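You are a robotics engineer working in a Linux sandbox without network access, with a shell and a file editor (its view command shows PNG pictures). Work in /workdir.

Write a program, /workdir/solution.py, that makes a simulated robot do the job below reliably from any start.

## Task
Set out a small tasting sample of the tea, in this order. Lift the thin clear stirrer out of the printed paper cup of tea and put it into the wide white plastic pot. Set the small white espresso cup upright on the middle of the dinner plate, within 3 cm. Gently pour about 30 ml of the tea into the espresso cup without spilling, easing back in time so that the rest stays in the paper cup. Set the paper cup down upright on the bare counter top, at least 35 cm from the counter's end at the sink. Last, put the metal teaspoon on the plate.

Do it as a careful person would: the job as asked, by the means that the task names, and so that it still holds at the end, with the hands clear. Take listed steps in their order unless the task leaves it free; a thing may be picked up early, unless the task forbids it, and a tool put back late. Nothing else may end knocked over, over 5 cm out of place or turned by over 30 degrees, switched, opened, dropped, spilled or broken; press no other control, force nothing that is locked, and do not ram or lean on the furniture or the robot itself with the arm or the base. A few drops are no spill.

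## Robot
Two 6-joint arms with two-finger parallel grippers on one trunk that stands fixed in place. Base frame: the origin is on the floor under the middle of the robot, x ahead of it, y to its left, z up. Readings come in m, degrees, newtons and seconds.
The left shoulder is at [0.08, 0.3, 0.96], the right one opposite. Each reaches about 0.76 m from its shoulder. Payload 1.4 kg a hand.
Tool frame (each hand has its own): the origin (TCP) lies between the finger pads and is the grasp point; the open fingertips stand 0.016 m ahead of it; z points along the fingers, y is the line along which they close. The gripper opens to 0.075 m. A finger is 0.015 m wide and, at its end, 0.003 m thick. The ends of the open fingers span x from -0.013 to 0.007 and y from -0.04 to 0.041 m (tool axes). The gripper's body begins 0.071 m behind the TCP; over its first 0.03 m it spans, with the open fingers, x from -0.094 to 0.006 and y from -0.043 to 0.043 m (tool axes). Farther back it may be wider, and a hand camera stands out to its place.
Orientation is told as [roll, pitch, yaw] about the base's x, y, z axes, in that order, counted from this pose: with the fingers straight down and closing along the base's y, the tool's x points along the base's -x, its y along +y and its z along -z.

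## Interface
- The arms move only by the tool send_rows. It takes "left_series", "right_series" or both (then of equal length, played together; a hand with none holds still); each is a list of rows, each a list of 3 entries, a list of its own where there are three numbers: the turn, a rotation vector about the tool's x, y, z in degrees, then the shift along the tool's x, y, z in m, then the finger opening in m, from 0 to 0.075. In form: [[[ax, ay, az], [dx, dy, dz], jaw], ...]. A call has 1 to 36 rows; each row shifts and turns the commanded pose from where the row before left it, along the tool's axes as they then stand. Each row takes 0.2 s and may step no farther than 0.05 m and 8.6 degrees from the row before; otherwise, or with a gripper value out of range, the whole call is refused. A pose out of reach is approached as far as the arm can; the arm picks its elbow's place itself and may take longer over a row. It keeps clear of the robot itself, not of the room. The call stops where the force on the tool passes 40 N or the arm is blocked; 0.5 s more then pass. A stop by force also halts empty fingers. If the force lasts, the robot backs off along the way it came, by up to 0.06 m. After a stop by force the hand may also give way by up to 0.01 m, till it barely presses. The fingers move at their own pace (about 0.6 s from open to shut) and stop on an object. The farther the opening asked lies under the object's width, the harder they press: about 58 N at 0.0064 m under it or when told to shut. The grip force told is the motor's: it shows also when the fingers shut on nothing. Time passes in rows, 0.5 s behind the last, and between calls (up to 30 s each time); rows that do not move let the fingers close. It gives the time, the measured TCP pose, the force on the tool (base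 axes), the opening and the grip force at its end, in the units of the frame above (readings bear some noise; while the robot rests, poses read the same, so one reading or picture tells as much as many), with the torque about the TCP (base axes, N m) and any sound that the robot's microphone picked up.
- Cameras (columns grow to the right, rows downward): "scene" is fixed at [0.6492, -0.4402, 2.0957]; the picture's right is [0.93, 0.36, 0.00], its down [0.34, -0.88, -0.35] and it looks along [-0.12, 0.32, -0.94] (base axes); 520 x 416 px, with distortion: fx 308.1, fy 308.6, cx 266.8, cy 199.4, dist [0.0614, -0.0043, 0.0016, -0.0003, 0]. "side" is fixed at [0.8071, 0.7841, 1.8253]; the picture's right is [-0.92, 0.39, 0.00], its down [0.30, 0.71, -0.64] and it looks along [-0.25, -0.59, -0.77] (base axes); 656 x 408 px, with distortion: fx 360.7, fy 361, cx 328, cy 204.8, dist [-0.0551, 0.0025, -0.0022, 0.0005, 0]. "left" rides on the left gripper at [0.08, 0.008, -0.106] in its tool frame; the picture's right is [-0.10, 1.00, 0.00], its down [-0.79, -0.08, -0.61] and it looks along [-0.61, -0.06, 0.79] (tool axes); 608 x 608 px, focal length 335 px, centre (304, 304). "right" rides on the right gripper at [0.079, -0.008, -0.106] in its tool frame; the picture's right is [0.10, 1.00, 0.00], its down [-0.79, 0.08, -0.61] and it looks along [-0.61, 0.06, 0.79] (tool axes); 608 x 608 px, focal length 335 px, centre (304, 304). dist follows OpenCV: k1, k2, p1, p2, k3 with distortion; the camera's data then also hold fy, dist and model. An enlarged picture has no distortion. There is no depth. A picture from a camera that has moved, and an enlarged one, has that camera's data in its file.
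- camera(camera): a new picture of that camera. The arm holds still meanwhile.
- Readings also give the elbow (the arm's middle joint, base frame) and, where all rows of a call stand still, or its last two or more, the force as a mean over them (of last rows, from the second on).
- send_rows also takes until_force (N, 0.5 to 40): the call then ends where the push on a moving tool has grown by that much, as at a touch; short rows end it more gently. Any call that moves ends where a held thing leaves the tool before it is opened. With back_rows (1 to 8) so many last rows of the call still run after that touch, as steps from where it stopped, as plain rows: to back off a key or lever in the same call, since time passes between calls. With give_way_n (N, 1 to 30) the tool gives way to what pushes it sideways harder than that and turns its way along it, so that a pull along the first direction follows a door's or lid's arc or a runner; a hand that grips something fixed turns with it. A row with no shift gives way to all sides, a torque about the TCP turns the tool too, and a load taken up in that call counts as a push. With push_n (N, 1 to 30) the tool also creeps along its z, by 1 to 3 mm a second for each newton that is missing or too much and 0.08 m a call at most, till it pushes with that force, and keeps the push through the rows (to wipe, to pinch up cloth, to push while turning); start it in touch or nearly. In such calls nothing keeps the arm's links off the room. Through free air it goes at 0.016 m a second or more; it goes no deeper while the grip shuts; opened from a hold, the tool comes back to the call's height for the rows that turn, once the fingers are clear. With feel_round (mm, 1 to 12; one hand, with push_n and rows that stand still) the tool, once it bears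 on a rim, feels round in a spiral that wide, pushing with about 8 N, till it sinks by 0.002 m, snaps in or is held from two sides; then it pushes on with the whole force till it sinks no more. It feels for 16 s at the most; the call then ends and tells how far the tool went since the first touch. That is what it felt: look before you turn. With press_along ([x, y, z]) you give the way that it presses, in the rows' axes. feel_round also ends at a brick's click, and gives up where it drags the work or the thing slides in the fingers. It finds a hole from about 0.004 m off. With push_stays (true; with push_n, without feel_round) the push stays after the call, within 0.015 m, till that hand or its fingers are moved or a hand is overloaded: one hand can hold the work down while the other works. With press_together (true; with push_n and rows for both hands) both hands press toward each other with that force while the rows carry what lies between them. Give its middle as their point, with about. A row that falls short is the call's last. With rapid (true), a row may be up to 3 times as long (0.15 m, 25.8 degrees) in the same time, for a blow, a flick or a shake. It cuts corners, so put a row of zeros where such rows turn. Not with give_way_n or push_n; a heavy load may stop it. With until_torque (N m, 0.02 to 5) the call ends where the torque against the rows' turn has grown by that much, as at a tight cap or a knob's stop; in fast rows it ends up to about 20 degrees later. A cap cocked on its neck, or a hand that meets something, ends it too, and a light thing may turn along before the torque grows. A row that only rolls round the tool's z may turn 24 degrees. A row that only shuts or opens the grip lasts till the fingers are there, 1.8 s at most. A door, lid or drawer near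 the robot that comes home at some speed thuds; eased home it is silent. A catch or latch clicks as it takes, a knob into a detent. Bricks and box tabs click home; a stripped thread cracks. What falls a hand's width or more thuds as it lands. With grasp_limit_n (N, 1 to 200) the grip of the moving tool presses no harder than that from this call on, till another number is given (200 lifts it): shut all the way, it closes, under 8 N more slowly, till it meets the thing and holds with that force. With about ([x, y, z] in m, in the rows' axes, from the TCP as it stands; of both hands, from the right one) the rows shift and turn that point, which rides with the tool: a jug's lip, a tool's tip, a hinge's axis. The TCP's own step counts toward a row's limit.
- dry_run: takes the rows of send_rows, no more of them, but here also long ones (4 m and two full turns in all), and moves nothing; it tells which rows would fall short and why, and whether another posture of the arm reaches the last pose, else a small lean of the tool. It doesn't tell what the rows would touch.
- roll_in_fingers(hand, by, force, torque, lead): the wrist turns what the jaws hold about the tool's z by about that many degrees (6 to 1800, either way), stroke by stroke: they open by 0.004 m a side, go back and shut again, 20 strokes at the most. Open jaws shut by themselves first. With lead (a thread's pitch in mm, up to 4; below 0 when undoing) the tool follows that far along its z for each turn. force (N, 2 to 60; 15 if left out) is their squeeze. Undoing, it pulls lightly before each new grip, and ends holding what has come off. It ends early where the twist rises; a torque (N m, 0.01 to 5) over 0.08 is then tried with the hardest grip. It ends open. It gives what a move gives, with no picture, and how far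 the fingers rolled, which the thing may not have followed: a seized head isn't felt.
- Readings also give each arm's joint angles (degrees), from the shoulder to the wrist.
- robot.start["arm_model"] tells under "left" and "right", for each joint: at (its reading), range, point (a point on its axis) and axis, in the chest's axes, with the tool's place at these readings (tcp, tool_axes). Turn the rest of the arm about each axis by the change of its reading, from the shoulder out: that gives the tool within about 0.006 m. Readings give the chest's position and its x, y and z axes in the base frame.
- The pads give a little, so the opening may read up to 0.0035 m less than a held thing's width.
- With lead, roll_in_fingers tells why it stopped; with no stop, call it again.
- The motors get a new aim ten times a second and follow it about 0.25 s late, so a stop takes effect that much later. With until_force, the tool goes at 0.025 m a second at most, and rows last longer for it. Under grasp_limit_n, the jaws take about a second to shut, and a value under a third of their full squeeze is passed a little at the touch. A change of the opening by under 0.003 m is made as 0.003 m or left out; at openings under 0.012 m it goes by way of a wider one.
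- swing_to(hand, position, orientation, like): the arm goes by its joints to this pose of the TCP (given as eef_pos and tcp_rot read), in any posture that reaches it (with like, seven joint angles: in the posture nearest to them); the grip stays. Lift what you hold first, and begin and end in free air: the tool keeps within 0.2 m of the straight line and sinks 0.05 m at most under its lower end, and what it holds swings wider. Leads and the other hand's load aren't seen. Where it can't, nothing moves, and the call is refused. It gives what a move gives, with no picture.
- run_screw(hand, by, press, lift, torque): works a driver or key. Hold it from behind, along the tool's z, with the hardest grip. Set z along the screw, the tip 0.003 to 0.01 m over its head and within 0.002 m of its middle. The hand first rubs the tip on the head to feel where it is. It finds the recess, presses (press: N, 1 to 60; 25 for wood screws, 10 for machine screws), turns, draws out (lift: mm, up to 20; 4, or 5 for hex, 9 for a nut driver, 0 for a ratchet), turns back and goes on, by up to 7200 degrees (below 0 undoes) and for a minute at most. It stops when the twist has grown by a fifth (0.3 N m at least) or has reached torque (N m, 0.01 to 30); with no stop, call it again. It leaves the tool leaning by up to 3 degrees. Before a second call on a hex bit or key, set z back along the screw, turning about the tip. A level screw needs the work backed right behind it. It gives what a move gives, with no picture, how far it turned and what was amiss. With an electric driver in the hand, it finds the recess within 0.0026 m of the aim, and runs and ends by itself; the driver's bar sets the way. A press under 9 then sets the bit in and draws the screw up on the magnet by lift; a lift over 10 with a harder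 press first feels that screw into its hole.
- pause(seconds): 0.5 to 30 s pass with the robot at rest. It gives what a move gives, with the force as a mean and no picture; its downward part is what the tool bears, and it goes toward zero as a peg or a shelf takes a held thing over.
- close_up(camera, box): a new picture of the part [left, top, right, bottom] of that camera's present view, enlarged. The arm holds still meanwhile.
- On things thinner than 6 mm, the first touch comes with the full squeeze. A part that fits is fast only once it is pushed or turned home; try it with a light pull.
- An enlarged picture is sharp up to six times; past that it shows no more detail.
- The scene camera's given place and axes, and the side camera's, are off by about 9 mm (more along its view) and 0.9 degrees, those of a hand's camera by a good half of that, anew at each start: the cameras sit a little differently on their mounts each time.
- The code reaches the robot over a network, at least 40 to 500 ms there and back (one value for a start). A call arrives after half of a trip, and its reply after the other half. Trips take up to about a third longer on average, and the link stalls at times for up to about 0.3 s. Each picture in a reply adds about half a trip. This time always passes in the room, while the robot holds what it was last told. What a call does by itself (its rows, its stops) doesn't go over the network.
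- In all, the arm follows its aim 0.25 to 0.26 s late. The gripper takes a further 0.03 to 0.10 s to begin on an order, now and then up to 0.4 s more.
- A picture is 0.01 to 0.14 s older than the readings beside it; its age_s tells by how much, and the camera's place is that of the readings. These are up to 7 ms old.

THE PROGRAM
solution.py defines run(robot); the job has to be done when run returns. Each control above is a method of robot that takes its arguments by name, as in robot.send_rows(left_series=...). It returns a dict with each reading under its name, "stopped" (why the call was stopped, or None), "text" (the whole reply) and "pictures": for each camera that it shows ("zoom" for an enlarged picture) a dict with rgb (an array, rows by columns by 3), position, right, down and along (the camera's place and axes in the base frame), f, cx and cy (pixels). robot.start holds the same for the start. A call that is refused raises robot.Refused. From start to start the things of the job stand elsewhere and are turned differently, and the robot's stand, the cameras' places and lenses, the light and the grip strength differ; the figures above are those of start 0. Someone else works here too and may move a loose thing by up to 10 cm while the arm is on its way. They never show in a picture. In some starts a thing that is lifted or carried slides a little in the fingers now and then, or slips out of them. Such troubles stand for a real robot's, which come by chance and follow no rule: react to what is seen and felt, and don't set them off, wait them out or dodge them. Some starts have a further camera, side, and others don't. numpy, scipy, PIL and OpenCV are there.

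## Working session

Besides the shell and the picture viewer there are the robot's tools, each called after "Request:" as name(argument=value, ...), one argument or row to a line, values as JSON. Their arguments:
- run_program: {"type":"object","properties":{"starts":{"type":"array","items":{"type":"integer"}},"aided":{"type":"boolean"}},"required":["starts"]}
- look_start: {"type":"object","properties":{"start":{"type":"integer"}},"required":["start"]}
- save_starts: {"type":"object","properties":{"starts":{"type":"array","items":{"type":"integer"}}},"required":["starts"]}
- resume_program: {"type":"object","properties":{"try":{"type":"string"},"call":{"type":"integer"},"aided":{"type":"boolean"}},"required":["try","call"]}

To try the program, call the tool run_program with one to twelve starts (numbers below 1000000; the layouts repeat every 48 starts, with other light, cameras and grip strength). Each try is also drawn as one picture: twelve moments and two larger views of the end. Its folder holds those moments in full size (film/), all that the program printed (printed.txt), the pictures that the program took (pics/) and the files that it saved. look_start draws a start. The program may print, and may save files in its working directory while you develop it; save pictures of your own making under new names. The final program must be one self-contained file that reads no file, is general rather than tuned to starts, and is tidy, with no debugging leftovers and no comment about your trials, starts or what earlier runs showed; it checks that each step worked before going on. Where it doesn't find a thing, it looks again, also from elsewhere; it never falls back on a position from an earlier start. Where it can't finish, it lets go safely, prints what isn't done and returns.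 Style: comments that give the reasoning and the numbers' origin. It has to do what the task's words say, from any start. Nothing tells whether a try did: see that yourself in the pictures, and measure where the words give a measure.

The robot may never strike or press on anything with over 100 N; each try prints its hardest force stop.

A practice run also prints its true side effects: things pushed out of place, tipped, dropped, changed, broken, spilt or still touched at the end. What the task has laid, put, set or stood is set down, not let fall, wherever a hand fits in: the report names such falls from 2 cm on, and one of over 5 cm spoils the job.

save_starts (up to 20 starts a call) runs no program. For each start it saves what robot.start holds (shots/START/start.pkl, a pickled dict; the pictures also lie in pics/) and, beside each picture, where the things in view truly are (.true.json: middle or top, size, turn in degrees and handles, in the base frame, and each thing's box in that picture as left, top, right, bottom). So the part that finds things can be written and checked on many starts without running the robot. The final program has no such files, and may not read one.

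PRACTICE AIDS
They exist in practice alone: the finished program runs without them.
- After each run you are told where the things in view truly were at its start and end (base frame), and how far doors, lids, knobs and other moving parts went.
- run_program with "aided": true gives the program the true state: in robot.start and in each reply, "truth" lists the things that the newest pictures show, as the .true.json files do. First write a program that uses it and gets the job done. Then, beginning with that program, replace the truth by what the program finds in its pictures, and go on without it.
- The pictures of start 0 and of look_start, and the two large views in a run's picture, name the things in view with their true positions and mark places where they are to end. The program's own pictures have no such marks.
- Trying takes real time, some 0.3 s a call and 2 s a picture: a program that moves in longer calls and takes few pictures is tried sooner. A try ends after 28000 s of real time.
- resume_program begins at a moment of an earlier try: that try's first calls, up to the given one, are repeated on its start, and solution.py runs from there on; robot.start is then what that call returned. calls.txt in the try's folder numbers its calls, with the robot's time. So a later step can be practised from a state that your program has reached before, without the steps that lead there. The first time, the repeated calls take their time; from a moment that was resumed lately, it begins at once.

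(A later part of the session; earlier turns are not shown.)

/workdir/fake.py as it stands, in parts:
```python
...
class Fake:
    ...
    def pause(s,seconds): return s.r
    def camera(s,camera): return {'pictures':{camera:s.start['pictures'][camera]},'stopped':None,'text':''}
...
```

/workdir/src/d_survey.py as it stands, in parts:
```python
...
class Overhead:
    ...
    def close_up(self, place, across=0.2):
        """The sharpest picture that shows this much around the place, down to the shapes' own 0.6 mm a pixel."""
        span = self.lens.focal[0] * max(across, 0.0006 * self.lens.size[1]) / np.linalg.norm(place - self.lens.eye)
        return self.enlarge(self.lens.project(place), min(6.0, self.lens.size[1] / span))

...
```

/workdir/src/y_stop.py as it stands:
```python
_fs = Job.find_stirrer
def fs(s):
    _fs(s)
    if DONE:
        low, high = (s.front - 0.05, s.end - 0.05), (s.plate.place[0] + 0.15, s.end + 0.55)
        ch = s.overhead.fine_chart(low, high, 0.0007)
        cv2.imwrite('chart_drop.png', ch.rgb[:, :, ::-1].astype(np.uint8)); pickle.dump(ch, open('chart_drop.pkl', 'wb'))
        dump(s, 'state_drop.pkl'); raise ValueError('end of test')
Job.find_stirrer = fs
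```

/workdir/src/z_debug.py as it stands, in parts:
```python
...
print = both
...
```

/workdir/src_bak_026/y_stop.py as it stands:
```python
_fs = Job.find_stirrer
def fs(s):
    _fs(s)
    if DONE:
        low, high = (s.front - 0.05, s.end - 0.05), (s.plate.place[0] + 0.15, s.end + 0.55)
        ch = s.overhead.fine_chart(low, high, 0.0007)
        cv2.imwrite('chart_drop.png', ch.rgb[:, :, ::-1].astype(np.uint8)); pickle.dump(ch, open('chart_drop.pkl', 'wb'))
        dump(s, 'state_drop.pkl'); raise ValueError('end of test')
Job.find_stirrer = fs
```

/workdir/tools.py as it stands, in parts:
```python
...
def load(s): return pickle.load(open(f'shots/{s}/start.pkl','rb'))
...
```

Request:
run_program(
  starts=[29,30,31,33,34,35,36,37,39,40,42,43],
)

```text
start 29: the program ran to its end; ended at 289 s after 207 calls; force stops 0; side effects: none; picture: runs/027_start29/film.png
truly, at the start (base frame, m): drink stirrer middle [0.559, -0.405, 0.907], turned -92.0 degrees; deli pot middle [0.726, -0.537, 0.881], turned 74.0 degrees; espresso cup middle [0.478, -0.244, 0.878], turned 6.0 degrees; dinner plate middle [0.71, -0.154, 0.862], turned 107.0 degrees; paper cup middle [0.55, -0.398, 0.894], turned -90.0 degrees; cooled counter top top [0.71, 0.65, 0.85], turned -90.0 degrees; teaspoon middle [0.397, -0.457, 0.857], turned -159.0 degrees; ham pack middle [0.43, 0.25, 0.855], turned -90.0 degrees; mince portion middle [0.66, 0.37, 0.889], turned 56.0 degrees; cooled counter defrost button middle [0.322, -0.441, 0.678], slid to -0.0 (shut 0.0, open 0.004); cooled counter standby button middle [0.322, -0.441, 0.663], slid to -0.0 (shut 0.0, open 0.004); mince portion middle [0.66, 0.47, 0.889], turned 67.0 degrees; prep board middle [0.71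, 0.47, 0.859], turned -88.0 degrees; mince portion middle [0.66, 0.57, 0.889], turned -174.0 degrees; mince portion middle [0.76, 0.47, 0.889], turned -101.0 degrees; deep steel pan middle [0.592, -0.818, 0.94], turned -1.0 degrees
truly, at the end (base frame, m): drink stirrer middle [0.735, -0.524, 0.892], turned 13.0 degrees; deli pot middle [0.731, -0.542, 0.881], turned 72.0 degrees; espresso cup middle [0.727, -0.154, 0.883], turned 4.0 degrees; dinner plate middle [0.71, -0.154, 0.862], turned 107.0 degrees; paper cup middle [0.696, -0.099, 0.906], turned -79.0 degrees; cooled counter top top [0.71, 0.65, 0.85], turned -90.0 degrees; teaspoon middle [0.397, -0.457, 0.857], turned -159.0 degrees
truly, parts that move: cooled counter defrost button slides from 0 (shut) to 4 (open) mm: -0 at the start, -0 to -0 on the way, -0 at the end; cooled counter standby button slides from 0 (shut) to 4 (open) mm: -0 at the start, -0 to -0 on the way, -0 at the end; burger press ram slides from 0 (shut) to 97 (open) mm: -0 at the start, -0 to -0 on the way, -0 at the end; burger press lever turns from 0 (shut) to 92 (open) degrees: -0 at the start, -0 to -0 on the way, -0 at the end
While trying to set the espresso cup on the plate: the espresso cup is no longer where it was.
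While trying to pour the sample: the paper cup has slipped out of the fingers.
While trying to pour the sample: neither arm can reach the paper cup and take it on.
While trying to pour the sample: neither arm can reach the paper cup and take it on.
While trying to pour the sample: neither arm can reach the paper cup and take it on.
While trying to pour the sample: neither arm can reach the paper cup and take it on.
While trying to pour the sample: neither arm can reach the paper cup and take it on.
While trying to pour the sample: neither arm can reach the paper cup and take it on.
Giving up: eight attempts to pour the sample have failed.
Traceback (most recent call last):
  File "solution.py", line 1947, in run
    job.work()
    ~~~~~~~~^^
  File "solution.py", line 1556, in work
    raise Trouble(f"eight attempts to {name} have failed")
solution.Trouble: eight attempts to pour the sample have failed

Not done: pour the sample.
Not done: set the paper cup down.
Not done: put the teaspoon on the plate.

start 30: the program ran to its end; ended at 274 s after 167 calls; force stops 0; side effects: none; picture: runs/027_start30/film.png
truly, at the start (base frame, m): drink stirrer middle [0.559, -0.405, 0.907], turned -92.0 degrees; deli pot middle [0.724, -0.419, 0.881], turned -1.0 degrees; espresso cup middle [0.335, -0.205, 0.878], turned 171.0 degrees; dinner plate middle [0.575, -0.165, 0.862], turned 70.0 degrees; paper cup middle [0.55, -0.398, 0.894], turned -90.0 degrees; teaspoon middle [0.41, -0.5, 0.857], turned 136.0 degrees; ham pack middle [0.43, 0.25, 0.855], turned -90.0 degrees; mince portion middle [0.66, 0.37, 0.889], turned 56.0 degrees; cooled counter defrost button middle [0.322, -0.441, 0.678], slid to -0.0 (shut 0.0, open 0.004); mince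 portion middle [0.66, 0.47, 0.889], turned 67.0 degrees; cooled counter standby button middle [0.322, -0.441, 0.663], slid to -0.0 (shut 0.0, open 0.004); prep board middle [0.71, 0.47, 0.859], turned -88.0 degrees; mince portion middle [0.76, 0.47, 0.889], turned -101.0 degrees; deep steel pan middle [0.592, -0.818, 0.94], turned -1.0 degrees
truly, at the end (base frame, m): drink stirrer middle [0.72, -0.432, 0.89], turned -19.0 degrees; deli pot middle [0.724, -0.419, 0.881], turned -1.0 degrees; espresso cup middle [0.568, -0.163, 0.883], turned -180.0 degrees; dinner plate middle [0.575, -0.165, 0.862], turned 70.0 degrees; paper cup middle [0.525, 0.046, 0.894], turned -37.0 degrees; teaspoon middle [0.583, -0.225, 0.868], turned 167.0 degrees
truly, parts that move: cooled counter defrost button slides from 0 (shut) to 4 (open) mm: -0 at the start, -0 to -0 on the way, -0 at the end; cooled counter standby button slides from 0 (shut) to 4 (open) mm: -0 at the start, -0 to -0 on the way, -0 at the end; burger press ram slides from 0 (shut) to 97 (open) mm: -0 at the start, -0 to -0 on the way, -0 at the end; burger press lever turns from 0 (shut) to 92 (open) degrees: -0 at the start, -0 to -0 on the way, -0 at the end
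All done; the sample reads 28 ml.

start 31: the program ran to its end; ended at 311 s after 190 calls; force stops 0; side effects: none; picture: runs/027_start31/film.png
truly, at the start (base frame, m): drink stirrer middle [0.559, -0.405, 0.907], turned -92.0 degrees; deli pot middle [0.68, -0.481, 0.881], turned -98.0 degrees; espresso cup middle [0.349, -0.267, 0.878], turned -104.0 degrees; dinner plate middle [0.658, -0.109, 0.862], turned 76.0 degrees; paper cup middle [0.55, -0.398, 0.894], turned -90.0 degrees; cooled counter top top [0.71, 0.65, 0.85], turned -90.0 degrees; teaspoon middle [0.407, -0.473, 0.857], turned -118.0 degrees; ham pack middle [0.43, 0.25, 0.855], turned -90.0 degrees; mince portion middle [0.66, 0.37, 0.889], turned 56.0 degrees; cooled counter defrost button middle [0.322, -0.441, 0.678], slid to -0.0 (shut 0.0, open 0.004); cooled counter standby button middle [0.322, -0.441, 0.663], slid to -0.0 (shut 0.0, open 0.004); mince portion middle [0.66, 0.47, 0.889], turned 67.0 degrees; prep board middle [0.71, 0.47, 0.859], turned -88.0 degrees; mince portion middle [0.66, 0.57, 0.889], turned -174.0 degrees; mince portion middle [0.76, 0.47, 0.889], turned -101.0 degrees; deep steel pan middle [0.592, -0.818, 0.94], turned -1.0 degrees
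truly, at the end (base frame, m): drink stirrer middle [0.682, -0.494, 0.891], turned 7.0 degrees; deli pot middle [0.68, -0.481, 0.881], turned -98.0 degrees; espresso cup middle [0.654, -0.111, 0.883], turned -144.0 degrees; dinner plate middle [0.658, -0.109, 0.862], turned 76.0 degrees; paper cup middle [0.471, 0.055, 0.894], turned -34.0 degrees; cooled counter top top [0.71, 0.65, 0.85], turned -90.0 degrees; teaspoon middle [0.662, -0.182, 0.875], turned -11.0 degrees
truly, parts that move: cooled counter defrost button slides from 0 (shut) to 4 (open) mm: -0 at the start, -0 to -0 on the way, -0 at the end; cooled counter standby button slides from 0 (shut) to 4 (open) mm: -0 at the start, -0 to -0 on the way, -0 at the end; burger press ram slides from 0 (shut) to 97 (open) mm: -0 at the start, -0 to -0 on the way, -0 at the end; burger press lever turns from 0 (shut) to 92 (open) degrees: -0 at the start, -0 to -0 on the way, -0 at the end; condenser panel turns from 0 (shut) to 95 (open) degrees: 0 at the start, 0 to 0 on the way, 0 at the end
While trying to set the espresso cup on the plate: the espresso cup has slipped out of the fingers.
All done; the sample reads 28 ml.

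start 33: the program ran to its end; ended at 332 s after 168 calls; force stops 0; side effects: none; picture: runs/027_start33/film.png
truly, at the start (base frame, m): drink stirrer middle [0.559, -0.455, 0.907], turned -92.0 degrees; deli pot middle [0.655, -0.438, 0.881], turned 7.0 degrees; espresso cup middle [0.357, -0.23, 0.878], turned -27.0 degrees; dinner plate middle [0.708, -0.198, 0.862], turned 66.0 degrees; paper cup middle [0.55, -0.448, 0.894], turned -90.0 degrees; cooled counter top top [0.71, 0.6, 0.85], turned -90.0 degrees; teaspoon middle [0.363, -0.55, 0.857], turned -76.0 degrees; ham pack middle [0.43, 0.2, 0.855], turned -90.0 degrees; mince portion middle [0.66, 0.32, 0.889], turned 56.0 degrees; cooled counter defrost button middle [0.322, -0.491, 0.678], slid to -0.0 (shut 0.0, open 0.004); cooled counter standby button middle [0.322, -0.491, 0.663], slid to -0.0 (shut 0.0, open 0.004); mince portion middle [0.66, 0.42, 0.889], turned 67.0 degrees; prep board middle [0.71, 0.42, 0.859], turned -88.0 degrees; mince portion middle [0.66, 0.52, 0.889], turned -174.0 degrees; mince portion middle [0.76, 0.42, 0.889], turned -101.0 degrees; mince portion middle [0.76, 0.52, 0.889], turned 175.0 degrees
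truly, at the end (base frame, m): drink stirrer middle [0.651, -0.452, 0.891], turned 0.0 degrees; deli pot middle [0.656, -0.438, 0.881], turned 6.0 degrees; espresso cup middle [0.719, -0.202, 0.883], turned -11.0 degrees; dinner plate middle [0.708, -0.198, 0.862], turned 66.0 degrees; paper cup middle [0.506, -0.076, 0.894], turned -44.0 degrees; cooled counter top top [0.71, 0.6, 0.85], turned -90.0 degrees; teaspoon middle [0.702, -0.264, 0.874], turned -18.0 degrees
truly, parts that move: cooled counter defrost button slides from 0 (shut) to 4 (open) mm: -0 at the start, -0 to -0 on the way, -0 at the end; cooled counter standby button slides from 0 (shut) to 4 (open) mm: -0 at the start, -0 to -0 on the way, -0 at the end; burger press ram slides from 0 (shut) to 97 (open) mm: -0 at the start, -0 to -0 on the way, -0 at the end; burger press lever turns from 0 (shut) to 92 (open) degrees: -0 at the start, -0 to -0 on the way, -0 at the end
All done; the sample reads 30 ml.

start 34: the program ran to its end; ended at 287 s after 172 calls; force stops 0; side effects: none; picture: runs/027_start34/film.png
truly, at the start (base frame, m): drink stirrer middle [0.559, -0.505, 0.907], turned -92.0 degrees; deli pot middle [0.608, -0.607, 0.881], turned 80.0 degrees; espresso cup middle [0.476, -0.366, 0.878], turned 46.0 degrees; dinner plate middle [0.737, -0.271, 0.862], turned 7.0 degrees; paper cup middle [0.55, -0.498, 0.894], turned -90.0 degrees; cooled counter top top [0.71, 0.55, 0.85], turned -90.0 degrees; teaspoon middle [0.453, -0.643, 0.857], turned 172.0 degrees; ham pack middle [0.43, 0.15, 0.855], turned -90.0 degrees; cooled counter defrost button middle [0.322, -0.541, 0.678], slid to -0.0 (shut 0.0, open 0.004); cooled counter standby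 button middle [0.322, -0.541, 0.663], slid to -0.0 (shut 0.0, open 0.004); mince portion middle [0.66, 0.27, 0.889], turned 56.0 degrees; mince portion middle [0.66, 0.37, 0.889], turned 67.0 degrees; mince portion middle [0.66, 0.47, 0.889], turned -174.0 degrees; prep board middle [0.71, 0.37, 0.859], turned -88.0 degrees; mince portion middle [0.76, 0.37, 0.889], turned -101.0 degrees; mince portion middle [0.76, 0.47, 0.889], turned 175.0 degrees
truly, at the end (base frame, m): drink stirrer middle [0.601, -0.619, 0.891], turned -22.0 degrees; deli pot middle [0.608, -0.607, 0.881], turned 80.0 degrees; espresso cup middle [0.746, -0.268, 0.883], turned 30.0 degrees; dinner plate middle [0.737, -0.271, 0.862], turned 7.0 degrees; paper cup middle [0.556, -0.123, 0.894], turned -45.0 degrees; cooled counter top top [0.71, 0.55, 0.85], turned -90.0 degrees; teaspoon middle [0.715, -0.212, 0.873], turned -159.0 degrees
truly, parts that move: cooled counter defrost button slides from 0 (shut) to 4 (open) mm: -0 at the start, -0 to -0 on the way, -0 at the end; cooled counter standby button slides from 0 (shut) to 4 (open) mm: -0 at the start, -0 to -0 on the way, -0 at the end; burger press ram slides from 0 (shut) to 97 (open) mm: -0 at the start, -0 to -0 on the way, -0 at the end; burger press lever turns from 0 (shut) to 92 (open) degrees: -0 at the start, -0 to -0 on the way, -0 at the end
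All done; the sample reads 28 ml.

start 35: the program ran to its end; ended at 288 s after 171 calls; force stops 0; side effects: none; picture: runs/027_start35/film.png
truly, at the start (base frame, m): drink stirrer middle [0.559, -0.505, 0.907], turned -92.0 degrees; deli pot middle [0.686, -0.57, 0.881], turned -172.0 degrees; espresso cup middle [0.424, -0.244, 0.878], turned 40.0 degrees; dinner plate middle [0.683, -0.237, 0.862], turned -27.0 degrees; paper cup middle [0.55, -0.498, 0.894], turned -90.0 degrees; cooled counter top top [0.71, 0.55, 0.85], turned -90.0 degrees; teaspoon middle [0.425, -0.503, 0.857], turned -61.0 degrees; ham pack middle [0.43, 0.15, 0.855], turned -90.0 degrees; cooled counter defrost button middle [0.322, -0.541, 0.678], slid to -0.0 (shut 0.0, open 0.004); cooled counter standby button middle [0.322, -0.541, 0.663], slid to -0.0 (shut 0.0, open 0.004); mince portion middle [0.66, 0.27, 0.889], turned 56.0 degrees; mince portion middle [0.66, 0.37, 0.889], turned 67.0 degrees; mince portion middle [0.66, 0.47, 0.889], turned -174.0 degrees; prep board middle [0.71, 0.37, 0.859], turned -88.0 degrees; mince portion middle [0.76, 0.37, 0.889], turned -101.0 degrees; mince portion middle [0.76, 0.47, 0.889], turned 175.0 degrees
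truly, at the end (base frame, m): drink stirrer middle [0.688, -0.556, 0.891], turned -21.0 degrees; deli pot middle [0.686, -0.57, 0.881], turned -172.0 degrees; espresso cup middle [0.698, -0.231, 0.883], turned 25.0 degrees; dinner plate middle [0.683, -0.237, 0.862], turned -27.0 degrees; paper cup middle [0.525, -0.09, 0.894], turned -33.0 degrees; cooled counter top top [0.71, 0.55, 0.85], turned -90.0 degrees; teaspoon middle [0.677, -0.291, 0.868], turned -26.0 degrees
truly, parts that move: cooled counter defrost button slides from 0 (shut) to 4 (open) mm: -0 at the start, -0 to -0 on the way, -0 at the end; cooled counter standby button slides from 0 (shut) to 4 (open) mm: -0 at the start, -0 to -0 on the way, -0 at the end; burger press ram slides from 0 (shut) to 97 (open) mm: -0 at the start, -0 to -0 on the way, -0 at the end; burger press lever turns from 0 (shut) to 92 (open) degrees: -0 at the start, -0 to -0 on the way, -0 at the end; condenser panel turns from 0 (shut) to 95 (open) degrees: 0 at the start, 0 to 0 on the way, 0 at the end
All done; the sample reads 34 ml.

start 36: the program ran to its end; ended at 331 s after 185 calls; force stops 0; side effects: none; picture: runs/027_start36/film.png
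truly, at the start (base frame, m): drink stirrer middle [0.559, -0.405, 0.907], turned -92.0 degrees; deli pot middle [0.643, -0.548, 0.881], turned 158.0 degrees; espresso cup middle [0.346, -0.203, 0.878], turned -166.0 degrees; dinner plate middle [0.746, -0.161, 0.862], turned -20.0 degrees; paper cup middle [0.55, -0.398, 0.894], turned -90.0 degrees; cooled counter top top [0.71, 0.65, 0.85], turned -90.0 degrees; teaspoon middle [0.426, -0.402, 0.857], turned 179.0 degrees; ham pack middle [0.43, 0.25, 0.855], turned -90.0 degrees; mince portion middle [0.66, 0.37, 0.889], turned 56.0 degrees; cooled counter defrost button middle [0.322, -0.441, 0.678], slid to -0.0 (shut 0.0, open 0.004); mince portion middle [0.66, 0.47, 0.889], turned 67.0 degrees; cooled counter standby button middle [0.322, -0.441, 0.663], slid to -0.0 (shut 0.0, open 0.004); prep board middle [0.71, 0.47, 0.859], turned -88.0 degrees; mince portion middle [0.66, 0.57, 0.889], turned -174.0 degrees; mince portion middle [0.76, 0.47, 0.889], turned -101.0 degrees; deep steel pan middle [0.592, -0.818, 0.94], turned -1.0 degrees
truly, at the end (base frame, m): drink stirrer middle [0.642, -0.561, 0.89], turned 176.0 degrees; deli pot middle [0.643, -0.548, 0.881], turned 158.0 degrees; espresso cup middle [0.731, -0.166, 0.883], turned -162.0 degrees; dinner plate middle [0.746, -0.161, 0.862], turned -20.0 degrees; paper cup middle [0.511, -0.043, 0.894], turned -45.0 degrees; cooled counter top top [0.71, 0.65, 0.85], turned -90.0 degrees; teaspoon middle [0.699, -0.12, 0.873], turned -141.0 degrees
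truly, parts that move: cooled counter defrost button slides from 0 (shut) to 4 (open) mm: -0 at the start, -0 to -0 on the way, -0 at the end; cooled counter standby button slides from 0 (shut) to 4 (open) mm: -0 at the start, -0 to -0 on the way, -0 at the end; burger press ram slides from 0 (shut) to 97 (open) mm: -0 at the start, -0 to -0 on the way, -0 at the end; burger press lever turns from 0 (shut) to 92 (open) degrees: -0 at the start, -0 to -0 on the way, -0 at the end; condenser panel turns from 0 (shut) to 95 (open) degrees: 0 at the start, 0 to 0 on the way, 0 at the end
While trying to put the teaspoon on the plate: the teaspoon has slipped out of the fingers.
All done; the sample reads 34 ml.

start 37: the program ran to its end; ended at 303 s after 188 calls; force stops 0; side effects: none; picture: runs/027_start37/film.png
truly, at the start (base frame, m): drink stirrer middle [0.559, -0.605, 0.907], turned -92.0 degrees; deli pot middle [0.541, -0.728, 0.881], turned -157.0 degrees; espresso cup middle [0.43, -0.485, 0.878], turned -80.0 degrees; dinner plate middle [0.667, -0.303, 0.862], turned 177.0 degrees; paper cup middle [0.55, -0.598, 0.894], turned -90.0 degrees; cooled counter top top [0.71, 0.45, 0.85], turned -90.0 degrees; teaspoon middle [0.429, -0.643, 0.857], turned 97.0 degrees; cooled counter defrost button middle [0.322, -0.641, 0.678], slid to -0.0 (shut 0.0, open 0.004); ham pack middle [0.43, 0.05, 0.855], turned -90.0 degrees; cooled counter standby button middle [0.322, -0.641, 0.663], slid to -0.0 (shut 0.0, open 0.004); mince portion middle [0.66, 0.27, 0.889], turned 67.0 degrees; mince portion middle [0.66, 0.37, 0.889], turned -174.0 degrees; mince portion middle [0.66, 0.17, 0.889], turned 56.0 degrees; prep board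 middle [0.71, 0.27, 0.859], turned -88.0 degrees; mince portion middle [0.76, 0.27, 0.889], turned -101.0 degrees; mince portion middle [0.76, 0.37, 0.889], turned 175.0 degrees
truly, at the end (base frame, m): drink stirrer middle [0.537, -0.74, 0.891], turned 159.0 degrees; deli pot middle [0.541, -0.727, 0.881], turned -157.0 degrees; espresso cup middle [0.678, -0.307, 0.883], turned -29.0 degrees; dinner plate middle [0.667, -0.303, 0.862], turned 177.0 degrees; paper cup middle [0.617, -0.091, 0.894], turned -46.0 degrees; cooled counter top top [0.71, 0.45, 0.85], turned -90.0 degrees; teaspoon middle [0.652, -0.374, 0.875], turned 171.0 degrees; cooled counter defrost button middle [0.322, -0.641, 0.678], slid to -0.0 (shut 0.0, open 0.004); cooled counter standby button middle [0.322, -0.641, 0.663], slid to -0.0 (shut 0.0, open 0.004)
truly, parts that move: cooled counter defrost button slides from 0 (shut) to 4 (open) mm: -0 at the start, -0 to -0 on the way, -0 at the end; cooled counter standby button slides from 0 (shut) to 4 (open) mm: -0 at the start, -0 to -0 on the way, -0 at the end; burger press ram slides from 0 (shut) to 97 (open) mm: -0 at the start, -0 to -0 on the way, -0 at the end; burger press lever turns from 0 (shut) to 92 (open) degrees: -0 at the start, -0 to -0 on the way, -0 at the end; condenser panel turns from 0 (shut) to 95 (open) degrees: 0 at the start, 0 to 0 on the way, 0 at the end
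While trying to set the espresso cup on the plate: the espresso cup has slipped out of the fingers.
All done; the sample reads 27 ml.

start 39: the program ran to its end; ended at 315 s after 190 calls; force stops 0; side effects: none; picture: runs/027_start39/film.png
truly, at the start (base frame, m): deli pot middle [0.512, -0.626, 0.881], turned 67.0 degrees; espresso cup middle [0.439, -0.245, 0.878], turned 175.0 degrees; dinner plate middle [0.683, -0.2, 0.862], turned 137.0 degrees; paper cup middle [0.55, -0.498, 0.894], turned -90.0 degrees; cooled counter top top [0.71, 0.55, 0.85], turned -90.0 degrees; teaspoon middle [0.35, -0.593, 0.857], turned -125.0 degrees; ham pack middle [0.43, 0.15, 0.855], turned -90.0 degrees; cooled counter defrost button middle [0.322, -0.541, 0.678], slid to -0.0 (shut 0.0, open 0.004); cooled counter standby button middle [0.322, -0.541, 0.663], slid to -0.0 (shut 0.0, open 0.004); mince portion middle [0.66, 0.27, 0.889], turned 56.0 degrees; mince portion middle [0.66, 0.37, 0.889], turned 67.0 degrees; mince portion middle [0.66, 0.47, 0.889], turned -174.0 degrees; prep board middle [0.71, 0.37, 0.859], turned -88.0 degrees; mince portion middle [0.76, 0.37, 0.889], turned -101.0 degrees; mince portion middle [0.76, 0.47, 0.889], turned 175.0 degrees
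truly, at the end (base frame, m): drink stirrer middle [0.512, -0.639, 0.891], turned -2.0 degrees; deli pot middle [0.512, -0.626, 0.881], turned 67.0 degrees; espresso cup middle [0.677, -0.199, 0.883], turned 176.0 degrees; dinner plate middle [0.683, -0.2, 0.862], turned 137.0 degrees; paper cup middle [0.552, -0.03, 0.894], turned -40.0 degrees; cooled counter top top [0.71, 0.55, 0.85], turned -90.0 degrees; teaspoon middle [0.681, -0.272, 0.871], turned -31.0 degrees
truly, parts that move: cooled counter defrost button slides from 0 (shut) to 4 (open) mm: -0 at the start, -0 to -0 on the way, -0 at the end; cooled counter standby button slides from 0 (shut) to 4 (open) mm: -0 at the start, -0 to -0 on the way, -0 at the end; burger press ram slides from 0 (shut) to 97 (open) mm: -0 at the start, -0 to -0 on the way, -0 at the end; burger press lever turns from 0 (shut) to 92 (open) degrees: -0 at the start, -0 to -0 on the way, -0 at the end
All done; the sample reads 29 ml.

start 40: the program ran to its end; ended at 307 s after 198 calls; force stops 0; side effects: none; picture: runs/027_start40/film.png
truly, at the start (base frame, m): drink stirrer middle [0.559, -0.505, 0.907], turned -92.0 degrees; deli pot middle [0.69, -0.527, 0.881], turned 32.0 degrees; espresso cup middle [0.408, -0.218, 0.878], turned 137.0 degrees; dinner plate middle [0.67, -0.274, 0.862], turned -104.0 degrees; paper cup middle [0.55, -0.498, 0.894], turned -90.0 degrees; cooled counter top top [0.71, 0.55, 0.85], turned -90.0 degrees; teaspoon middle [0.502, -0.6, 0.857], turned 31.0 degrees; ham pack middle [0.43, 0.15, 0.855], turned -90.0 degrees; cooled counter defrost button middle [0.322, -0.541, 0.678], slid to -0.0 (shut 0.0, open 0.004); cooled counter standby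 button middle [0.322, -0.541, 0.663], slid to -0.0 (shut 0.0, open 0.004); mince portion middle [0.66, 0.27, 0.889], turned 56.0 degrees; mince portion middle [0.66, 0.37, 0.889], turned 67.0 degrees; mince portion middle [0.66, 0.47, 0.889], turned -174.0 degrees; prep board middle [0.71, 0.37, 0.859], turned -88.0 degrees; mince portion middle [0.76, 0.37, 0.889], turned -101.0 degrees; mince portion middle [0.76, 0.47, 0.889], turned 175.0 degrees
truly, at the end (base frame, m): drink stirrer middle [0.685, -0.54, 0.891], turned 148.0 degrees; deli pot middle [0.69, -0.527, 0.881], turned 32.0 degrees; espresso cup middle [0.67, -0.271, 0.883], turned 164.0 degrees; dinner plate middle [0.67, -0.274, 0.862], turned -104.0 degrees; paper cup middle [0.548, -0.095, 0.894], turned -48.0 degrees; cooled counter top top [0.71, 0.55, 0.85], turned -90.0 degrees; teaspoon middle [0.662, -0.212, 0.87], turned 35.0 degrees
truly, parts that move: cooled counter defrost button slides from 0 (shut) to 4 (open) mm: -0 at the start, -0 to -0 on the way, -0 at the end; cooled counter standby button slides from 0 (shut) to 4 (open) mm: -0 at the start, -0 to -0 on the way, -0 at the end; burger press ram slides from 0 (shut) to 97 (open) mm: -0 at the start, -0 to -0 on the way, -0 at the end; burger press lever turns from 0 (shut) to 92 (open) degrees: -0 at the start, -0 to -0 on the way, -0 at the end
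All done; the sample reads 27 ml.

start 42: the program ran to its end; ended at 382 s after 207 calls; force stops 0; side effects: none; picture: runs/027_start42/film.png
truly, at the start (base frame, m): drink stirrer middle [0.559, -0.505, 0.907], turned -92.0 degrees; deli pot middle [0.713, -0.569, 0.881], turned -172.0 degrees; espresso cup middle [0.364, -0.272, 0.878], turned -55.0 degrees; dinner plate middle [0.702, -0.225, 0.862], turned 95.0 degrees; paper cup middle [0.55, -0.498, 0.894], turned -90.0 degrees; cooled counter top top [0.71, 0.55, 0.85], turned -90.0 degrees; teaspoon middle [0.567, -0.612, 0.857], turned 35.0 degrees; ham pack middle [0.43, 0.15, 0.855], turned -90.0 degrees; cooled counter defrost button middle [0.322, -0.541, 0.678], slid to -0.0 (shut 0.0, open 0.004); cooled counter standby button middle [0.322, -0.541, 0.663], slid to -0.0 (shut 0.0, open 0.004); mince portion middle [0.66, 0.27, 0.889], turned 56.0 degrees; mince portion middle [0.66, 0.37, 0.889], turned 67.0 degrees; mince portion middle [0.66, 0.47, 0.889], turned -174.0 degrees; prep board middle [0.71, 0.37, 0.859], turned -88.0 degrees; mince portion middle [0.76, 0.37, 0.889], turned -101.0 degrees; mince portion middle [0.76, 0.47, 0.889], turned 175.0 degrees
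truly, at the end (base frame, m): drink stirrer middle [0.702, -0.578, 0.891], turned -30.0 degrees; deli pot middle [0.713, -0.569, 0.881], turned -172.0 degrees; espresso cup middle [0.715, -0.225, 0.883], turned -13.0 degrees; dinner plate middle [0.703, -0.225, 0.862], turned 95.0 degrees; paper cup middle [0.55, -0.069, 0.894], turned -46.0 degrees; cooled counter top top [0.71, 0.55, 0.85], turned -90.0 degrees; teaspoon middle [0.687, -0.159, 0.87], turned 41.0 degrees
truly, parts that move: cooled counter defrost button slides from 0 (shut) to 4 (open) mm: -0 at the start, -0 to -0 on the way, -0 at the end; cooled counter standby button slides from 0 (shut) to 4 (open) mm: -0 at the start, -0 to -0 on the way, -0 at the end; burger press ram slides from 0 (shut) to 97 (open) mm: -0 at the start, -0 to -0 on the way, -0 at the end; burger press lever turns from 0 (shut) to 92 (open) degrees: -0 at the start, -0 to -0 on the way, -0 at the end
While trying to set the espresso cup on the plate: the espresso cup has slipped out of the fingers.
All done; the sample reads 37 ml.

start 43: the program ran to its end; ended at 311 s after 166 calls; force stops 0; side effects: none; picture: runs/027_start43/film.png
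truly, at the start (base frame, m): drink stirrer middle [0.559, -0.405, 0.907], turned -92.0 degrees; deli pot middle [0.685, -0.509, 0.881], turned 123.0 degrees; espresso cup middle [0.336, -0.163, 0.878], turned 95.0 degrees; dinner plate middle [0.678, -0.148, 0.862], turned -29.0 degrees; paper cup middle [0.55, -0.398, 0.894], turned -90.0 degrees; cooled counter top top [0.71, 0.65, 0.85], turned -90.0 degrees; teaspoon middle [0.496, -0.533, 0.857], turned -121.0 degrees; ham pack middle [0.43, 0.25, 0.855], turned -90.0 degrees; mince portion middle [0.66, 0.37, 0.889], turned 56.0 degrees; cooled counter defrost button middle [0.322, -0.441, 0.678], slid to -0.0 (shut 0.0, open 0.004); cooled counter standby button middle [0.322, -0.441, 0.663], slid to -0.0 (shut 0.0, open 0.004); mince portion middle [0.66, 0.47, 0.889], turned 67.0 degrees; prep board middle [0.71, 0.47, 0.859], turned -88.0 degrees; mince portion middle [0.66, 0.57, 0.889], turned -174.0 degrees; mince portion middle [0.76, 0.47, 0.889], turned -101.0 degrees; deep steel pan middle [0.592, -0.818, 0.94], turned -1.0 degrees
truly, at the end (base frame, m): drink stirrer middle [0.684, -0.522, 0.891], turned -177.0 degrees; deli pot middle [0.685, -0.508, 0.881], turned 123.0 degrees; espresso cup middle [0.687, -0.141, 0.883], turned 46.0 degrees; dinner plate middle [0.678, -0.148, 0.862], turned -29.0 degrees; paper cup middle [0.517, -0.002, 0.894], turned -44.0 degrees; cooled counter top top [0.71, 0.65, 0.85], turned -90.0 degrees; teaspoon middle [0.656, -0.103, 0.868], turned -126.0 degrees
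truly, parts that move: cooled counter defrost button slides from 0 (shut) to 4 (open) mm: -0 at the start, -0 to -0 on the way, -0 at the end; cooled counter standby button slides from 0 (shut) to 4 (open) mm: -0 at the start, -0 to -0 on the way, -0 at the end; burger press ram slides from 0 (shut) to 97 (open) mm: -0 at the start, -0 to -0 on the way, -0 at the end; burger press lever turns from 0 (shut) to 92 (open) degrees: -0 at the start, -0 to -0 on the way, -0 at the end
All done; the sample reads 34 ml.
```

```bash
cd /workdir && for s in 29 31 36 37 42; do echo "== $s"; grep -n -B7 "has slipped" runs/027_start$s/trace.txt | cut -c1-190; done; grep -A30 "paper cup has slipped" runs/027_start29/trace.txt | cut -c1-170
```

```text
== 29
165-131 t=197.4 r 18 [ 0.6466 -0.0566  0.9437] [-3.3, -60.3, 5.4] F [-11.6, -4.2, -2.5] w 0.0565 10.2 
166-  132 grip paper cup 0.75 [-1.8  0.   1.9] [ 0.   3.4 -0.2]
167-  132 sight dinner plate ok {'dinner': 0.88, 'espresso': 0.79} z 0.6 change [0.4 1.8 0.7] [ 0.1 -0.2  0.1] off [-27.  14.  -8.]
168-133 t=203.3 r 21 [ 0.6653 -0.1017  0.9731] [57.4, -26.3, -40.0] F [0.9, 0.0, 0.7] w 0.0565 10.8 
169-  134 grip paper cup 0.78 [ 0.5  1.  -0.2] [ 0.  -0.4 -0.1]
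170-  134 sight dinner plate ok {'dinner': 0.87, 'espresso': 0.9} z 0.6 change [ 0.4 -1.7 -1. ] [-0.1  0.1 -0.2] off [-28.  12.  -4.]
171-135 t=205.2 r 6 [ 0.6629 -0.1017  0.9458] [56.2, -24.0, -39.0] F [3.6, 0.5, 1.1] w 0.0561 8.3 stopped in row 3 (right hand): the held thing left the tool; the commanded pose is now the m
172:While trying to pour the sample: the paper cup has slipped out of the fingers.
== 31
70-  53 sight espresso cup ok {'espresso': 0.8, 'dinner': 0.75} z 0.7 change [-0.3  1.   0. ] [-0.1 -0.1  0.2] off [ -7. -14.  -0.]
71-54 t=74.9 r 3 [ 0.3198 -0.3145  0.9243] [-2.5, -47.2, 59.8] F [1.8, -1.0, -0.1] w 0.075 0.1 
72-55 t=76.9 r 7 [ 0.347  -0.2762  0.8914] [-4.5, -47.8, 61.3] F [1.2, -2.0, 1.5] w 0.075 0.1 
73-  56 sight espresso cup ok {'espresso': 0.86, 'dinner': 0.63} z 0.3 change [ 0.3  0.  -0.4] [-0.  0.  0.] off [ -6. -15.  -1.]
74-57 t=78.5 r 3 [ 0.344  -0.2758  0.8894] [-2.8, -47.8, 60.6] F [-4.9, 3.0, -1.1] w 0.075 0.0 
75-58 t=82.1 r 1 [ 0.3436 -0.2752  0.8902] [-2.6, -47.7, 60.6] F [3.8, -0.9, 0.0] w 0.0567 16.1 
76-59 t=85.1 r 6 [ 0.35   -0.2765  0.9388] [-6.0, -48.5, 62.9] F [-0.1, 0.5, -0.3] w 0.0357 0.2 stopped in row 6 (right hand): the held thing left the tool; the commanded pose is now the mea
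77:While trying to set the espresso cup on the plate: the espresso cup has slipped out of the fingers.
== 36
184-143 t=268.5 r 8 [ 0.4274 -0.4024  0.9072] [-4.1, -49.4, 2.5] F [-2.2, -0.3, 3.1] w 0.0339 0.1 
185-  144 sight teaspoon ok {'teaspoon': 0.6, 'dinner': 0.82, 'plastic': 0.79, 'espresso': 0.9} z 0.4 change [-0.3  0.8  0.2] [ 0.1 -0.   0.1] off [14. -0.  6.]
186-145 t=271.4 r 8 [ 0.4396 -0.4025  0.87  ] [-4.3, -49.9, 2.6] F [-0.8, -0.2, 2.4] w 0.0339 0.1 
187-146 t=272.8 r 3 [ 0.4421 -0.4032  0.8673] [-4.5, -50.2, 2.8] F [-0.4, -1.9, 2.1] w 0.0339 0.0 
188-147 t=274.1 r 3 [ 0.4428 -0.4032  0.867 ] [-4.9, -50.9, 2.7] F [-0.8, -1.7, 2.7] w 0.0339 0.0 
189-148 t=277.4 r 1 [ 0.4436 -0.4027  0.8667] [-4.9, -51.3, 2.8] F [-1.8, -1.2, 2.1] w 0.0059 24.2 
190-149 t=279.7 r 6 [ 0.4467 -0.4035  0.9141] [-6.3, -52.8, 3.9] F [0.7, -0.8, -0.5] w 0.0 42.5 stopped in row 6 (right hand): the held thing left the tool; the commanded pose is now the mea
191:While trying to put the teaspoon on the plate: the teaspoon has slipped out of the fingers.
== 37
71-54 t=74.9 r 3 [ 0.4026 -0.4288  0.9246] [3.5, -49.5, -54.1] F [-2.0, 1.6, -0.2] w 0.0745 0.1 
72-55 t=76.9 r 7 [ 0.4344 -0.4628  0.8938] [3.9, -50.6, -53.7] F [-2.8, 1.8, -0.4] w 0.0745 0.1 
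73-  56 sight espresso cup ok {'espresso': 0.76, 'dinner': 0.88, 'paper': 0.98} z 0.9 change [ 0.6 -0.6 -0.3] [-0.1 -0.1  0.1] off [ 8. 15. -9.]
74-57 t=78.6 r 3 [ 0.4342 -0.4626  0.8915] [3.7, -49.9, -54.2] F [-3.2, 0.5, -1.3] w 0.0745 0.2 
75-58 t=79.9 r 3 [ 0.4329 -0.4627  0.8912] [3.4, -49.5, -53.5] F [5.7, -0.3, -0.2] w 0.0745 0.1 
76-59 t=81.7 r 1 [ 0.4319 -0.462   0.89  ] [3.1, -49.2, -53.2] F [2.7, -0.2, 1.2] w 0.0582 18.5 
77-60 t=84.3 r 6 [ 0.4338 -0.4621  0.9368] [4.6, -50.4, -54.2] F [2.5, -1.0, -0.9] w 0.0347 0.1 stopped in row 6 (right hand): the held thing left the tool; the commanded pose is now the mea
78:While trying to set the espresso cup on the plate: the espresso cup has slipped out of the fingers.
== 42
72-  57 sight espresso cup ok {'espresso': 0.76, 'dinner': 0.75} z 0.5 change [ 0.9 -0.2 -0. ] [ 0.1 -0.1 -0.1] off [ 17. -12. -16.]
73-58 t=95.2 r 3 [ 0.3725 -0.2672  0.8958] [8.6, -52.1, -33.2] F [1.4, -0.4, -0.9] w 0.0751 0.0 
74-59 t=96.7 r 3 [ 0.3686 -0.2705  0.8904] [6.5, -51.2, -32.3] F [-0.9, 0.4, -1.6] w 0.0751 0.1 
75-60 t=98.9 r 1 [ 0.3681 -0.2713  0.8893] [6.0, -50.8, -31.9] F [-0.4, 0.5, 0.2] w 0.0578 16.3 
76-61 t=101.3 r 6 [ 0.3683 -0.2715  0.9313] [6.8, -51.3, -32.6] F [0.5, 0.1, -3.0] w 0.0565 17.2 
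77-  62 grip espresso cup 0.63 [-20.9  -0.9  -1. ] [ 0.1  7.6 -0.5]
78-63 t=106.8 r 13 [ 0.6316 -0.2488  0.9356] [0.3, -60.5, 7.7] F [3.8, 0.5, 0.9] w 0.0356 0.0 stopped in row 13 (right hand): the held thing left the tool; the commanded pose is now the meas
79:While trying to set the espresso cup on the plate: the espresso cup has slipped out of the fingers.
While trying to pour the sample: the paper cup has slipped out of the fingers.
136 t=206.2 r 1 [ 0.6638 -0.1001  0.9496] [57.4, -24.2, -39.0] F [-0.9, -0.2, 0.8] w 0.075 0.1 
137 t=207.9 r 4 [ 0.656  -0.1043  1.01  ] [58.7, -25.5, -39.0] F [-8.1, -0.7, -3.0] w 0.075 0.0 
138 t=213.1 r 23 [ 0.1729 -0.6133  1.0823] [-4.0, -28.3, -66.3] F [0.8, -1.4, 1.1] w 0.075 0.1 
  139 examine dinner plate 0.99 [ 0.6826 -0.1383  0.85  ] 0.0
  140 examine plastic pot 0.95 [ 0.7053 -0.5254  0.85  ] 0.0
  141 examine paper cup 0.1 [ 0.5111 -0.396   0.85  ] 0.0
  142 examine espresso cup 0.79 [ 0.6896 -0.1396  0.855 ] 4.0
  143 examine teaspoon 0.55 [ 0.3711 -0.4428  0.85  ] -158.0
  144 peak paper cup 0.85 [ 0.6727 -0.091   0.85  ] 0.0
  144 peak paper cup 0.55 [0.3664 0.3088 0.85  ] 0.0
  144 peak paper cup 0.5 [0.8714 0.0774 0.85  ] 0.0
  144 peak paper cup 0.49 [0.4248 0.206  0.85  ] 0.0
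  145 examine paper cup 0.94 [ 0.671  -0.0916  0.855 ] 0.0
  146 stirrer in paper cup -5.18 lean -34.0 23.0
  146 stirrer in plastic pot 34.71 lean 112.0 52.0
  map tea 70.5 sample 22.7 handle 68.0 front/end 0.283 -0.580 real 901
  146 lookout [ 0.68  0.55 -0.08  1.17 48.22 63.63]
147 t=220.7 r 21 [ 0.5543 -0.0816  1.1781] [61.4, -21.2, -57.6] F [-0.8, -0.9, -0.8] w 0.075 0.1 
  148 sight dinner plate ok {'dinner': 0.95, 'paper': 0.51, 'espresso': 0.87} z 0.8 change [-0.3 -2.3  0.1] [-0.1 -0.  -0.2] off [-25.  11.  -5.]
  149 examine paper cup 0.38 [ 0.6773 -0.0876  0.855 ] 0.0
150 t=225.9 r 21 [ 0.1739 -0.6129  1.0844] [-3.6, -28.3, -66.5] F [3.8, -5.5, 5.0] w 0.075 0.1 
  150 level [0 0 1]
While trying to pour the sample: neither arm can reach the paper cup and take it on.
  151 examine dinner plate 0.99 [ 0.6826 -0.1383  0.85  ] 0.0
  152 examine plastic pot 0.94 [ 0.7053 -0.5254  0.85  ] 0.0
  153 examine paper cup 0.92 [ 0.6711 -0.0916  0.855 ] 0.0
  154 examine espresso cup 0.78 [ 0.6895 -0.1395  0.855 ] 68.0
  155 examine teaspoon 0.55 [ 0.3708 -0.4428  0.85  ] -158.0
  156 stirrer in paper cup -5.07 lean -107.0 22.0
  156 stirrer in plastic pot 34.63 lean 112.0 52.0
```

View /workdir/runs/027_start29/film.png

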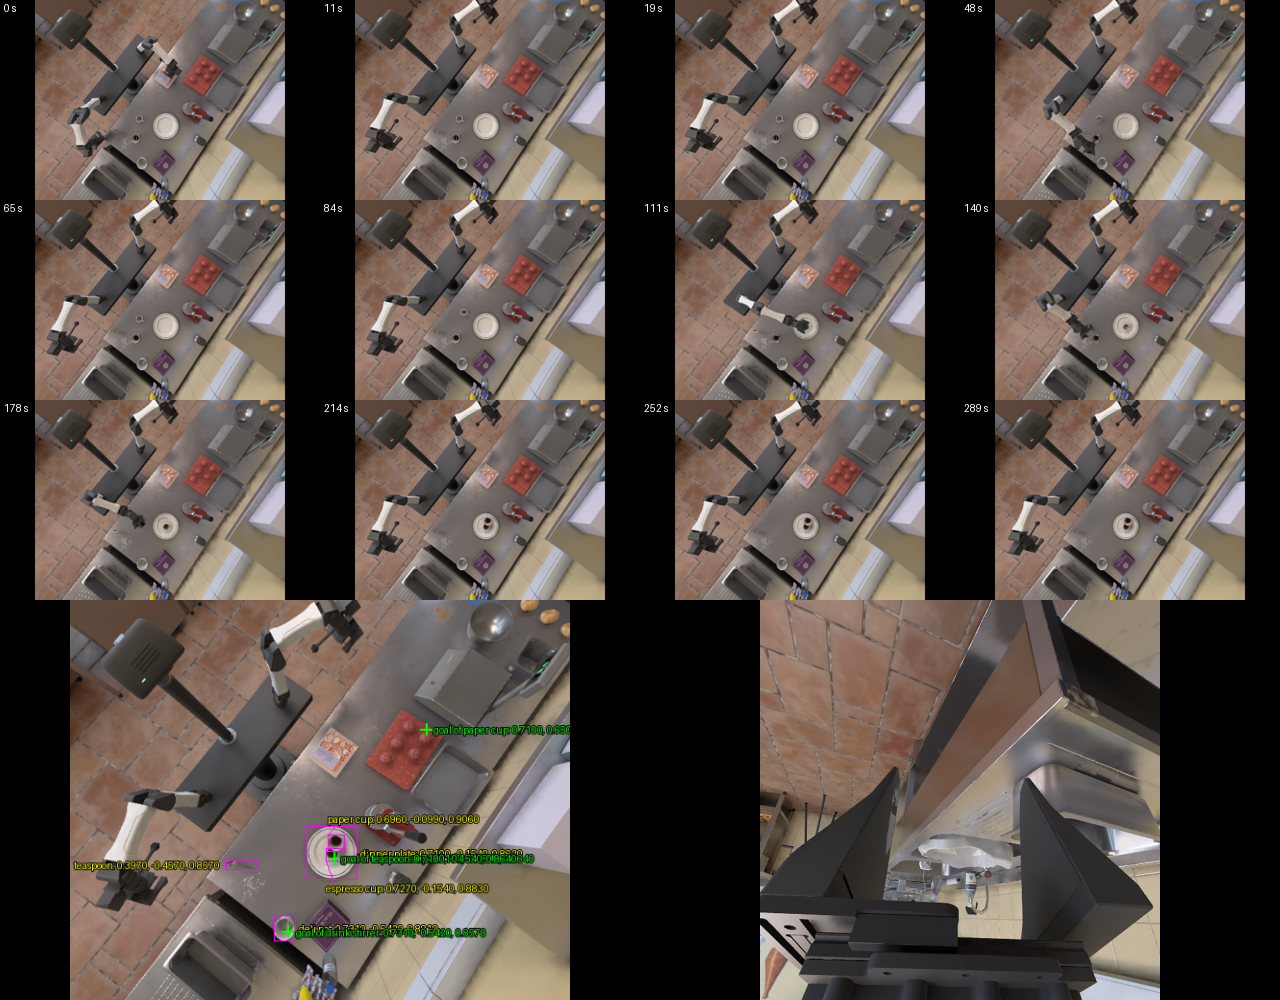

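```bash
cd /workdir && sed -n 130,140p runs/027_start29/calls.txt | cut -c1-200; python - <<'E'
import pickle
L=pickle.load(open('runs/027_start29/log.pkl','rb'))
print(L[135][2]['text'])
E
sed -n 135,166p runs/027_start29/trace.txt | cut -c1-170; cat src/y_stop.py | head -3; ls runs/027_start29/film
```

```text
130 186.3 s close_up
131 192.9 s send_rows
132 197.4 s send_rows
133 197.5 s camera
134 203.3 s send_rows
135 203.5 s camera
136 205.2 s send_rows
137 206.2 s send_rows
138 207.9 s send_rows
139 213.1 s send_rows
140 213.1 s close_up
time_s: 205.2
left_eef_pos: [0.2092, 0.6115, 1.0899]
left_tcp_rot: [-2.3, -28.9, 72.3]
left_contact_force: [-0.7, -0.8, 0.6]
left_ft_torque: [-0.01, -0.01, -0.01]
left_gripper_width: 0.075
left_gripper_force: 0.1
left_joint angles: [-64.6, 3.2, 0.0, 77.6, 70.2, 91.4, 6.7]
left_elbow: [0.075, 0.3319, 1.224]
right_eef_pos: [0.6909, -0.1132, 0.9491]
right_tcp_rot: [56.2, -24.0, -39.0]
right_contact_force: [3.6, 0.5, 1.1]
right_ft_torque: [0.04, -0.04, 0.04]
right_gripper_width: 0.0561
right_gripper_force: 8.3
right_joint angles: [8.1, 55.8, 0.0, 51.6, 16.3, 66.4, 46.9]
right_elbow: [0.2961, -0.266, 1.1091]
right joints allow a turn about the tool's z of: [70.0, -160.0]
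chest position: [0.0001, -0.0, 0.96]
chest axes: [[1.0, 0.0, 0.0], [0.0, 1.0, 0.0], [0.0, 0.0, 1.0]]
stopped in row 3 (right hand): the held thing left the tool; the commanded pose is now the measured one
109 t=142.2 r 8 [ 0.5203 -0.3844  0.9102] [-7.8, -62.6, -1.2] F [-2.9, 0.0, 1.0] w 0.0748 0.0 
  110 sight paper cup ok {'paper': 0.75, 'dinner': 0.81, 'plastic': 0.86, 'espresso': 0.9} z 0.9 change [ 0.5 -0.4  0.3] [0.  0.2 0.1] off [-24.  14.  -3.]
111 t=143.8 r 3 [ 0.5165 -0.3833  0.9001] [-8.1, -61.2, -0.9] F [0.1, -0.7, 2.1] w 0.0748 0.2 
112 t=146.1 r 1 [ 0.5163 -0.3833  0.8994] [-8.6, -61.2, -0.5] F [2.5, -0.5, 1.5] w 0.0572 14.1 
113 t=147.9 r 6 [ 0.5143 -0.3832  0.9403] [-8.7, -61.0, -0.5] F [2.0, -2.1, -3.7] w 0.0572 13.9 
  114 grip paper cup 0.75 [-1.4 -1.5  0.1] [ 0.3 -2.1 -0.8]
  114 pour [ 70.5   57.48  65.6  292.5  -70.     1.09  14.2  643.2    7.04]
115 t=153.9 r 22 [ 0.6443 -0.057   0.9433] [-3.8, -59.9, 5.3] F [-10.2, -3.7, -2.5] w 0.057 13.8 
  116 grip paper cup 0.76 [ 0.1 -0.  -0.2] [ 0.1  0.1 -0.1]
  116 sight dinner plate ok {'dinner': 0.86, 'espresso': 0.73} z 1.1 change [-0.8  3.4 -2.1] [0.  0.1 0.3] off [-27.  14.  -8.]
117 t=158.8 r 19 [ 0.6648 -0.1018  0.9673] [51.2, -29.5, -34.9] F [-7.3, -0.5, -1.3] w 0.0572 14.3 
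  118 grip paper cup 0.7 [ 0.1  0.5 -0.4] [ 0.1 -0.1 -0. ]
  118 sight dinner plate ok {'dinner': 0.92, 'espresso': 0.86} z 1.0 change [ 1.  -1.8 -1.4] [-0.2 -0.1 -0.1] off [-28.  12.  -3.]
119 t=160.8 r 6 [ 0.6636 -0.101   0.9421] [53.1, -25.0, -34.9] F [0.4, 0.7, -0.2] w 0.0572 13.8 
120 t=163.6 r 11 [ 0.6699 -0.1028  0.9502] [59.4, -18.6, -37.5] F [9.4, 0.9, 1.3] w 0.0572 13.7 
  120 tilt [16.5  -0.6  61.26 61.37]
122 t=169.6 r 9 [ 0.6667 -0.1024  0.962 ] [50.8, -30.8, -34.3] F [-3.8, -1.1, -2.8] w 0.057 13.6 
123 t=173.3 r 15 [ 0.6454 -0.0564  0.9379] [-3.7, -60.0, 5.4] F [6.8, 3.3, 0.0] w 0.057 13.7 
124 t=177.7 r 18 [ 0.4893 -0.2432  0.9508] [-3.3, -60.1, -9.4] F [-7.8, 0.0, -3.0] w 0.057 13.5 
  125 examine dinner plate 0.99 [ 0.6826 -0.1383  0.85  ] 0.0
  126 examine espresso cup 0.94 [ 0.6896 -0.139   0.855 ] 4.0
  126 lookout [  0.97   0.54  -0.1    1.13  52.96 -97.99]
127 t=185.3 l 30 [ 0.5353 -0.0996  1.1418] [60.9, 8.5, -135.3] F [3.7, -3.7, 3.5] w 0.075 0.1 
  128 sight dinner plate ok {'dinner': 0.99, 'plastic': 0.86, 'espresso': 0.84} z 1.4 change [ -3.2   6.9 -10.7] [ 3.7  0.4 -0. ] off [-25.  12.  -4.]
  129 examine espresso cup 0.79 [ 0.689  -0.1387  0.855 ] 4.0
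130 t=192.9 l 29 [0.1749 0.6102 1.0848] [-2.3, -28.9, 72.1] F [-1.1, -0.9, -1.5] w 0.075 0.0 
  130 level [ 0.0212 22.6525  0.    ]
  130 overhead level 20.86
  map tea 70.5 sample 22.7 handle 4.0 front/end 0.283 -0.580 real 772
  130 pour [ 70.5   63.54  65.6  292.5  -70.     1.09  14.44 643.2    7.01]
131 t=197.4 r 18 [ 0.6466 -0.0566  0.9437] [-3.3, -60.3, 5.4] F [-11.6, -4.2, -2.5] w 0.0565 10.2 
  132 grip paper cup 0.75 [-1.8  0.   1.9] [ 0.   3.4 -0.2]
_fs = Job.find_stirrer
def fs(s):
    _fs(s)
00_0s.png
01_11s.png
02_19s.png
03_48s.png
04_65s.png
05_84s.png
06_111s.png
07_140s.png
08_178s.png
09_214s.png
10_252s.png
11_289s.png
```

```bash
cd /workdir && cat > solution.py <<'E'
from PIL import Image
import numpy as np
def run(robot):
    print(robot.start['text'][-900:])
    for cam in ('right','side','scene'):
        r=robot.camera(camera=cam); p=r['pictures'][cam]
        if cam!='right':
            X=np.array([0.70,-0.125,0.92])-p['position']; u=p['f']*(X@p['right'])/(X@p['along'])+p['cx']; v=p['f']*(X@p['down'])/(X@p['along'])+p['cy']
            robot.close_up(camera=cam,box=[int(u-50),int(v-38),int(u+50),int(v+38)])
    print(robot.pause(seconds=2)['text'])
E
```

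```text
(no output)
```

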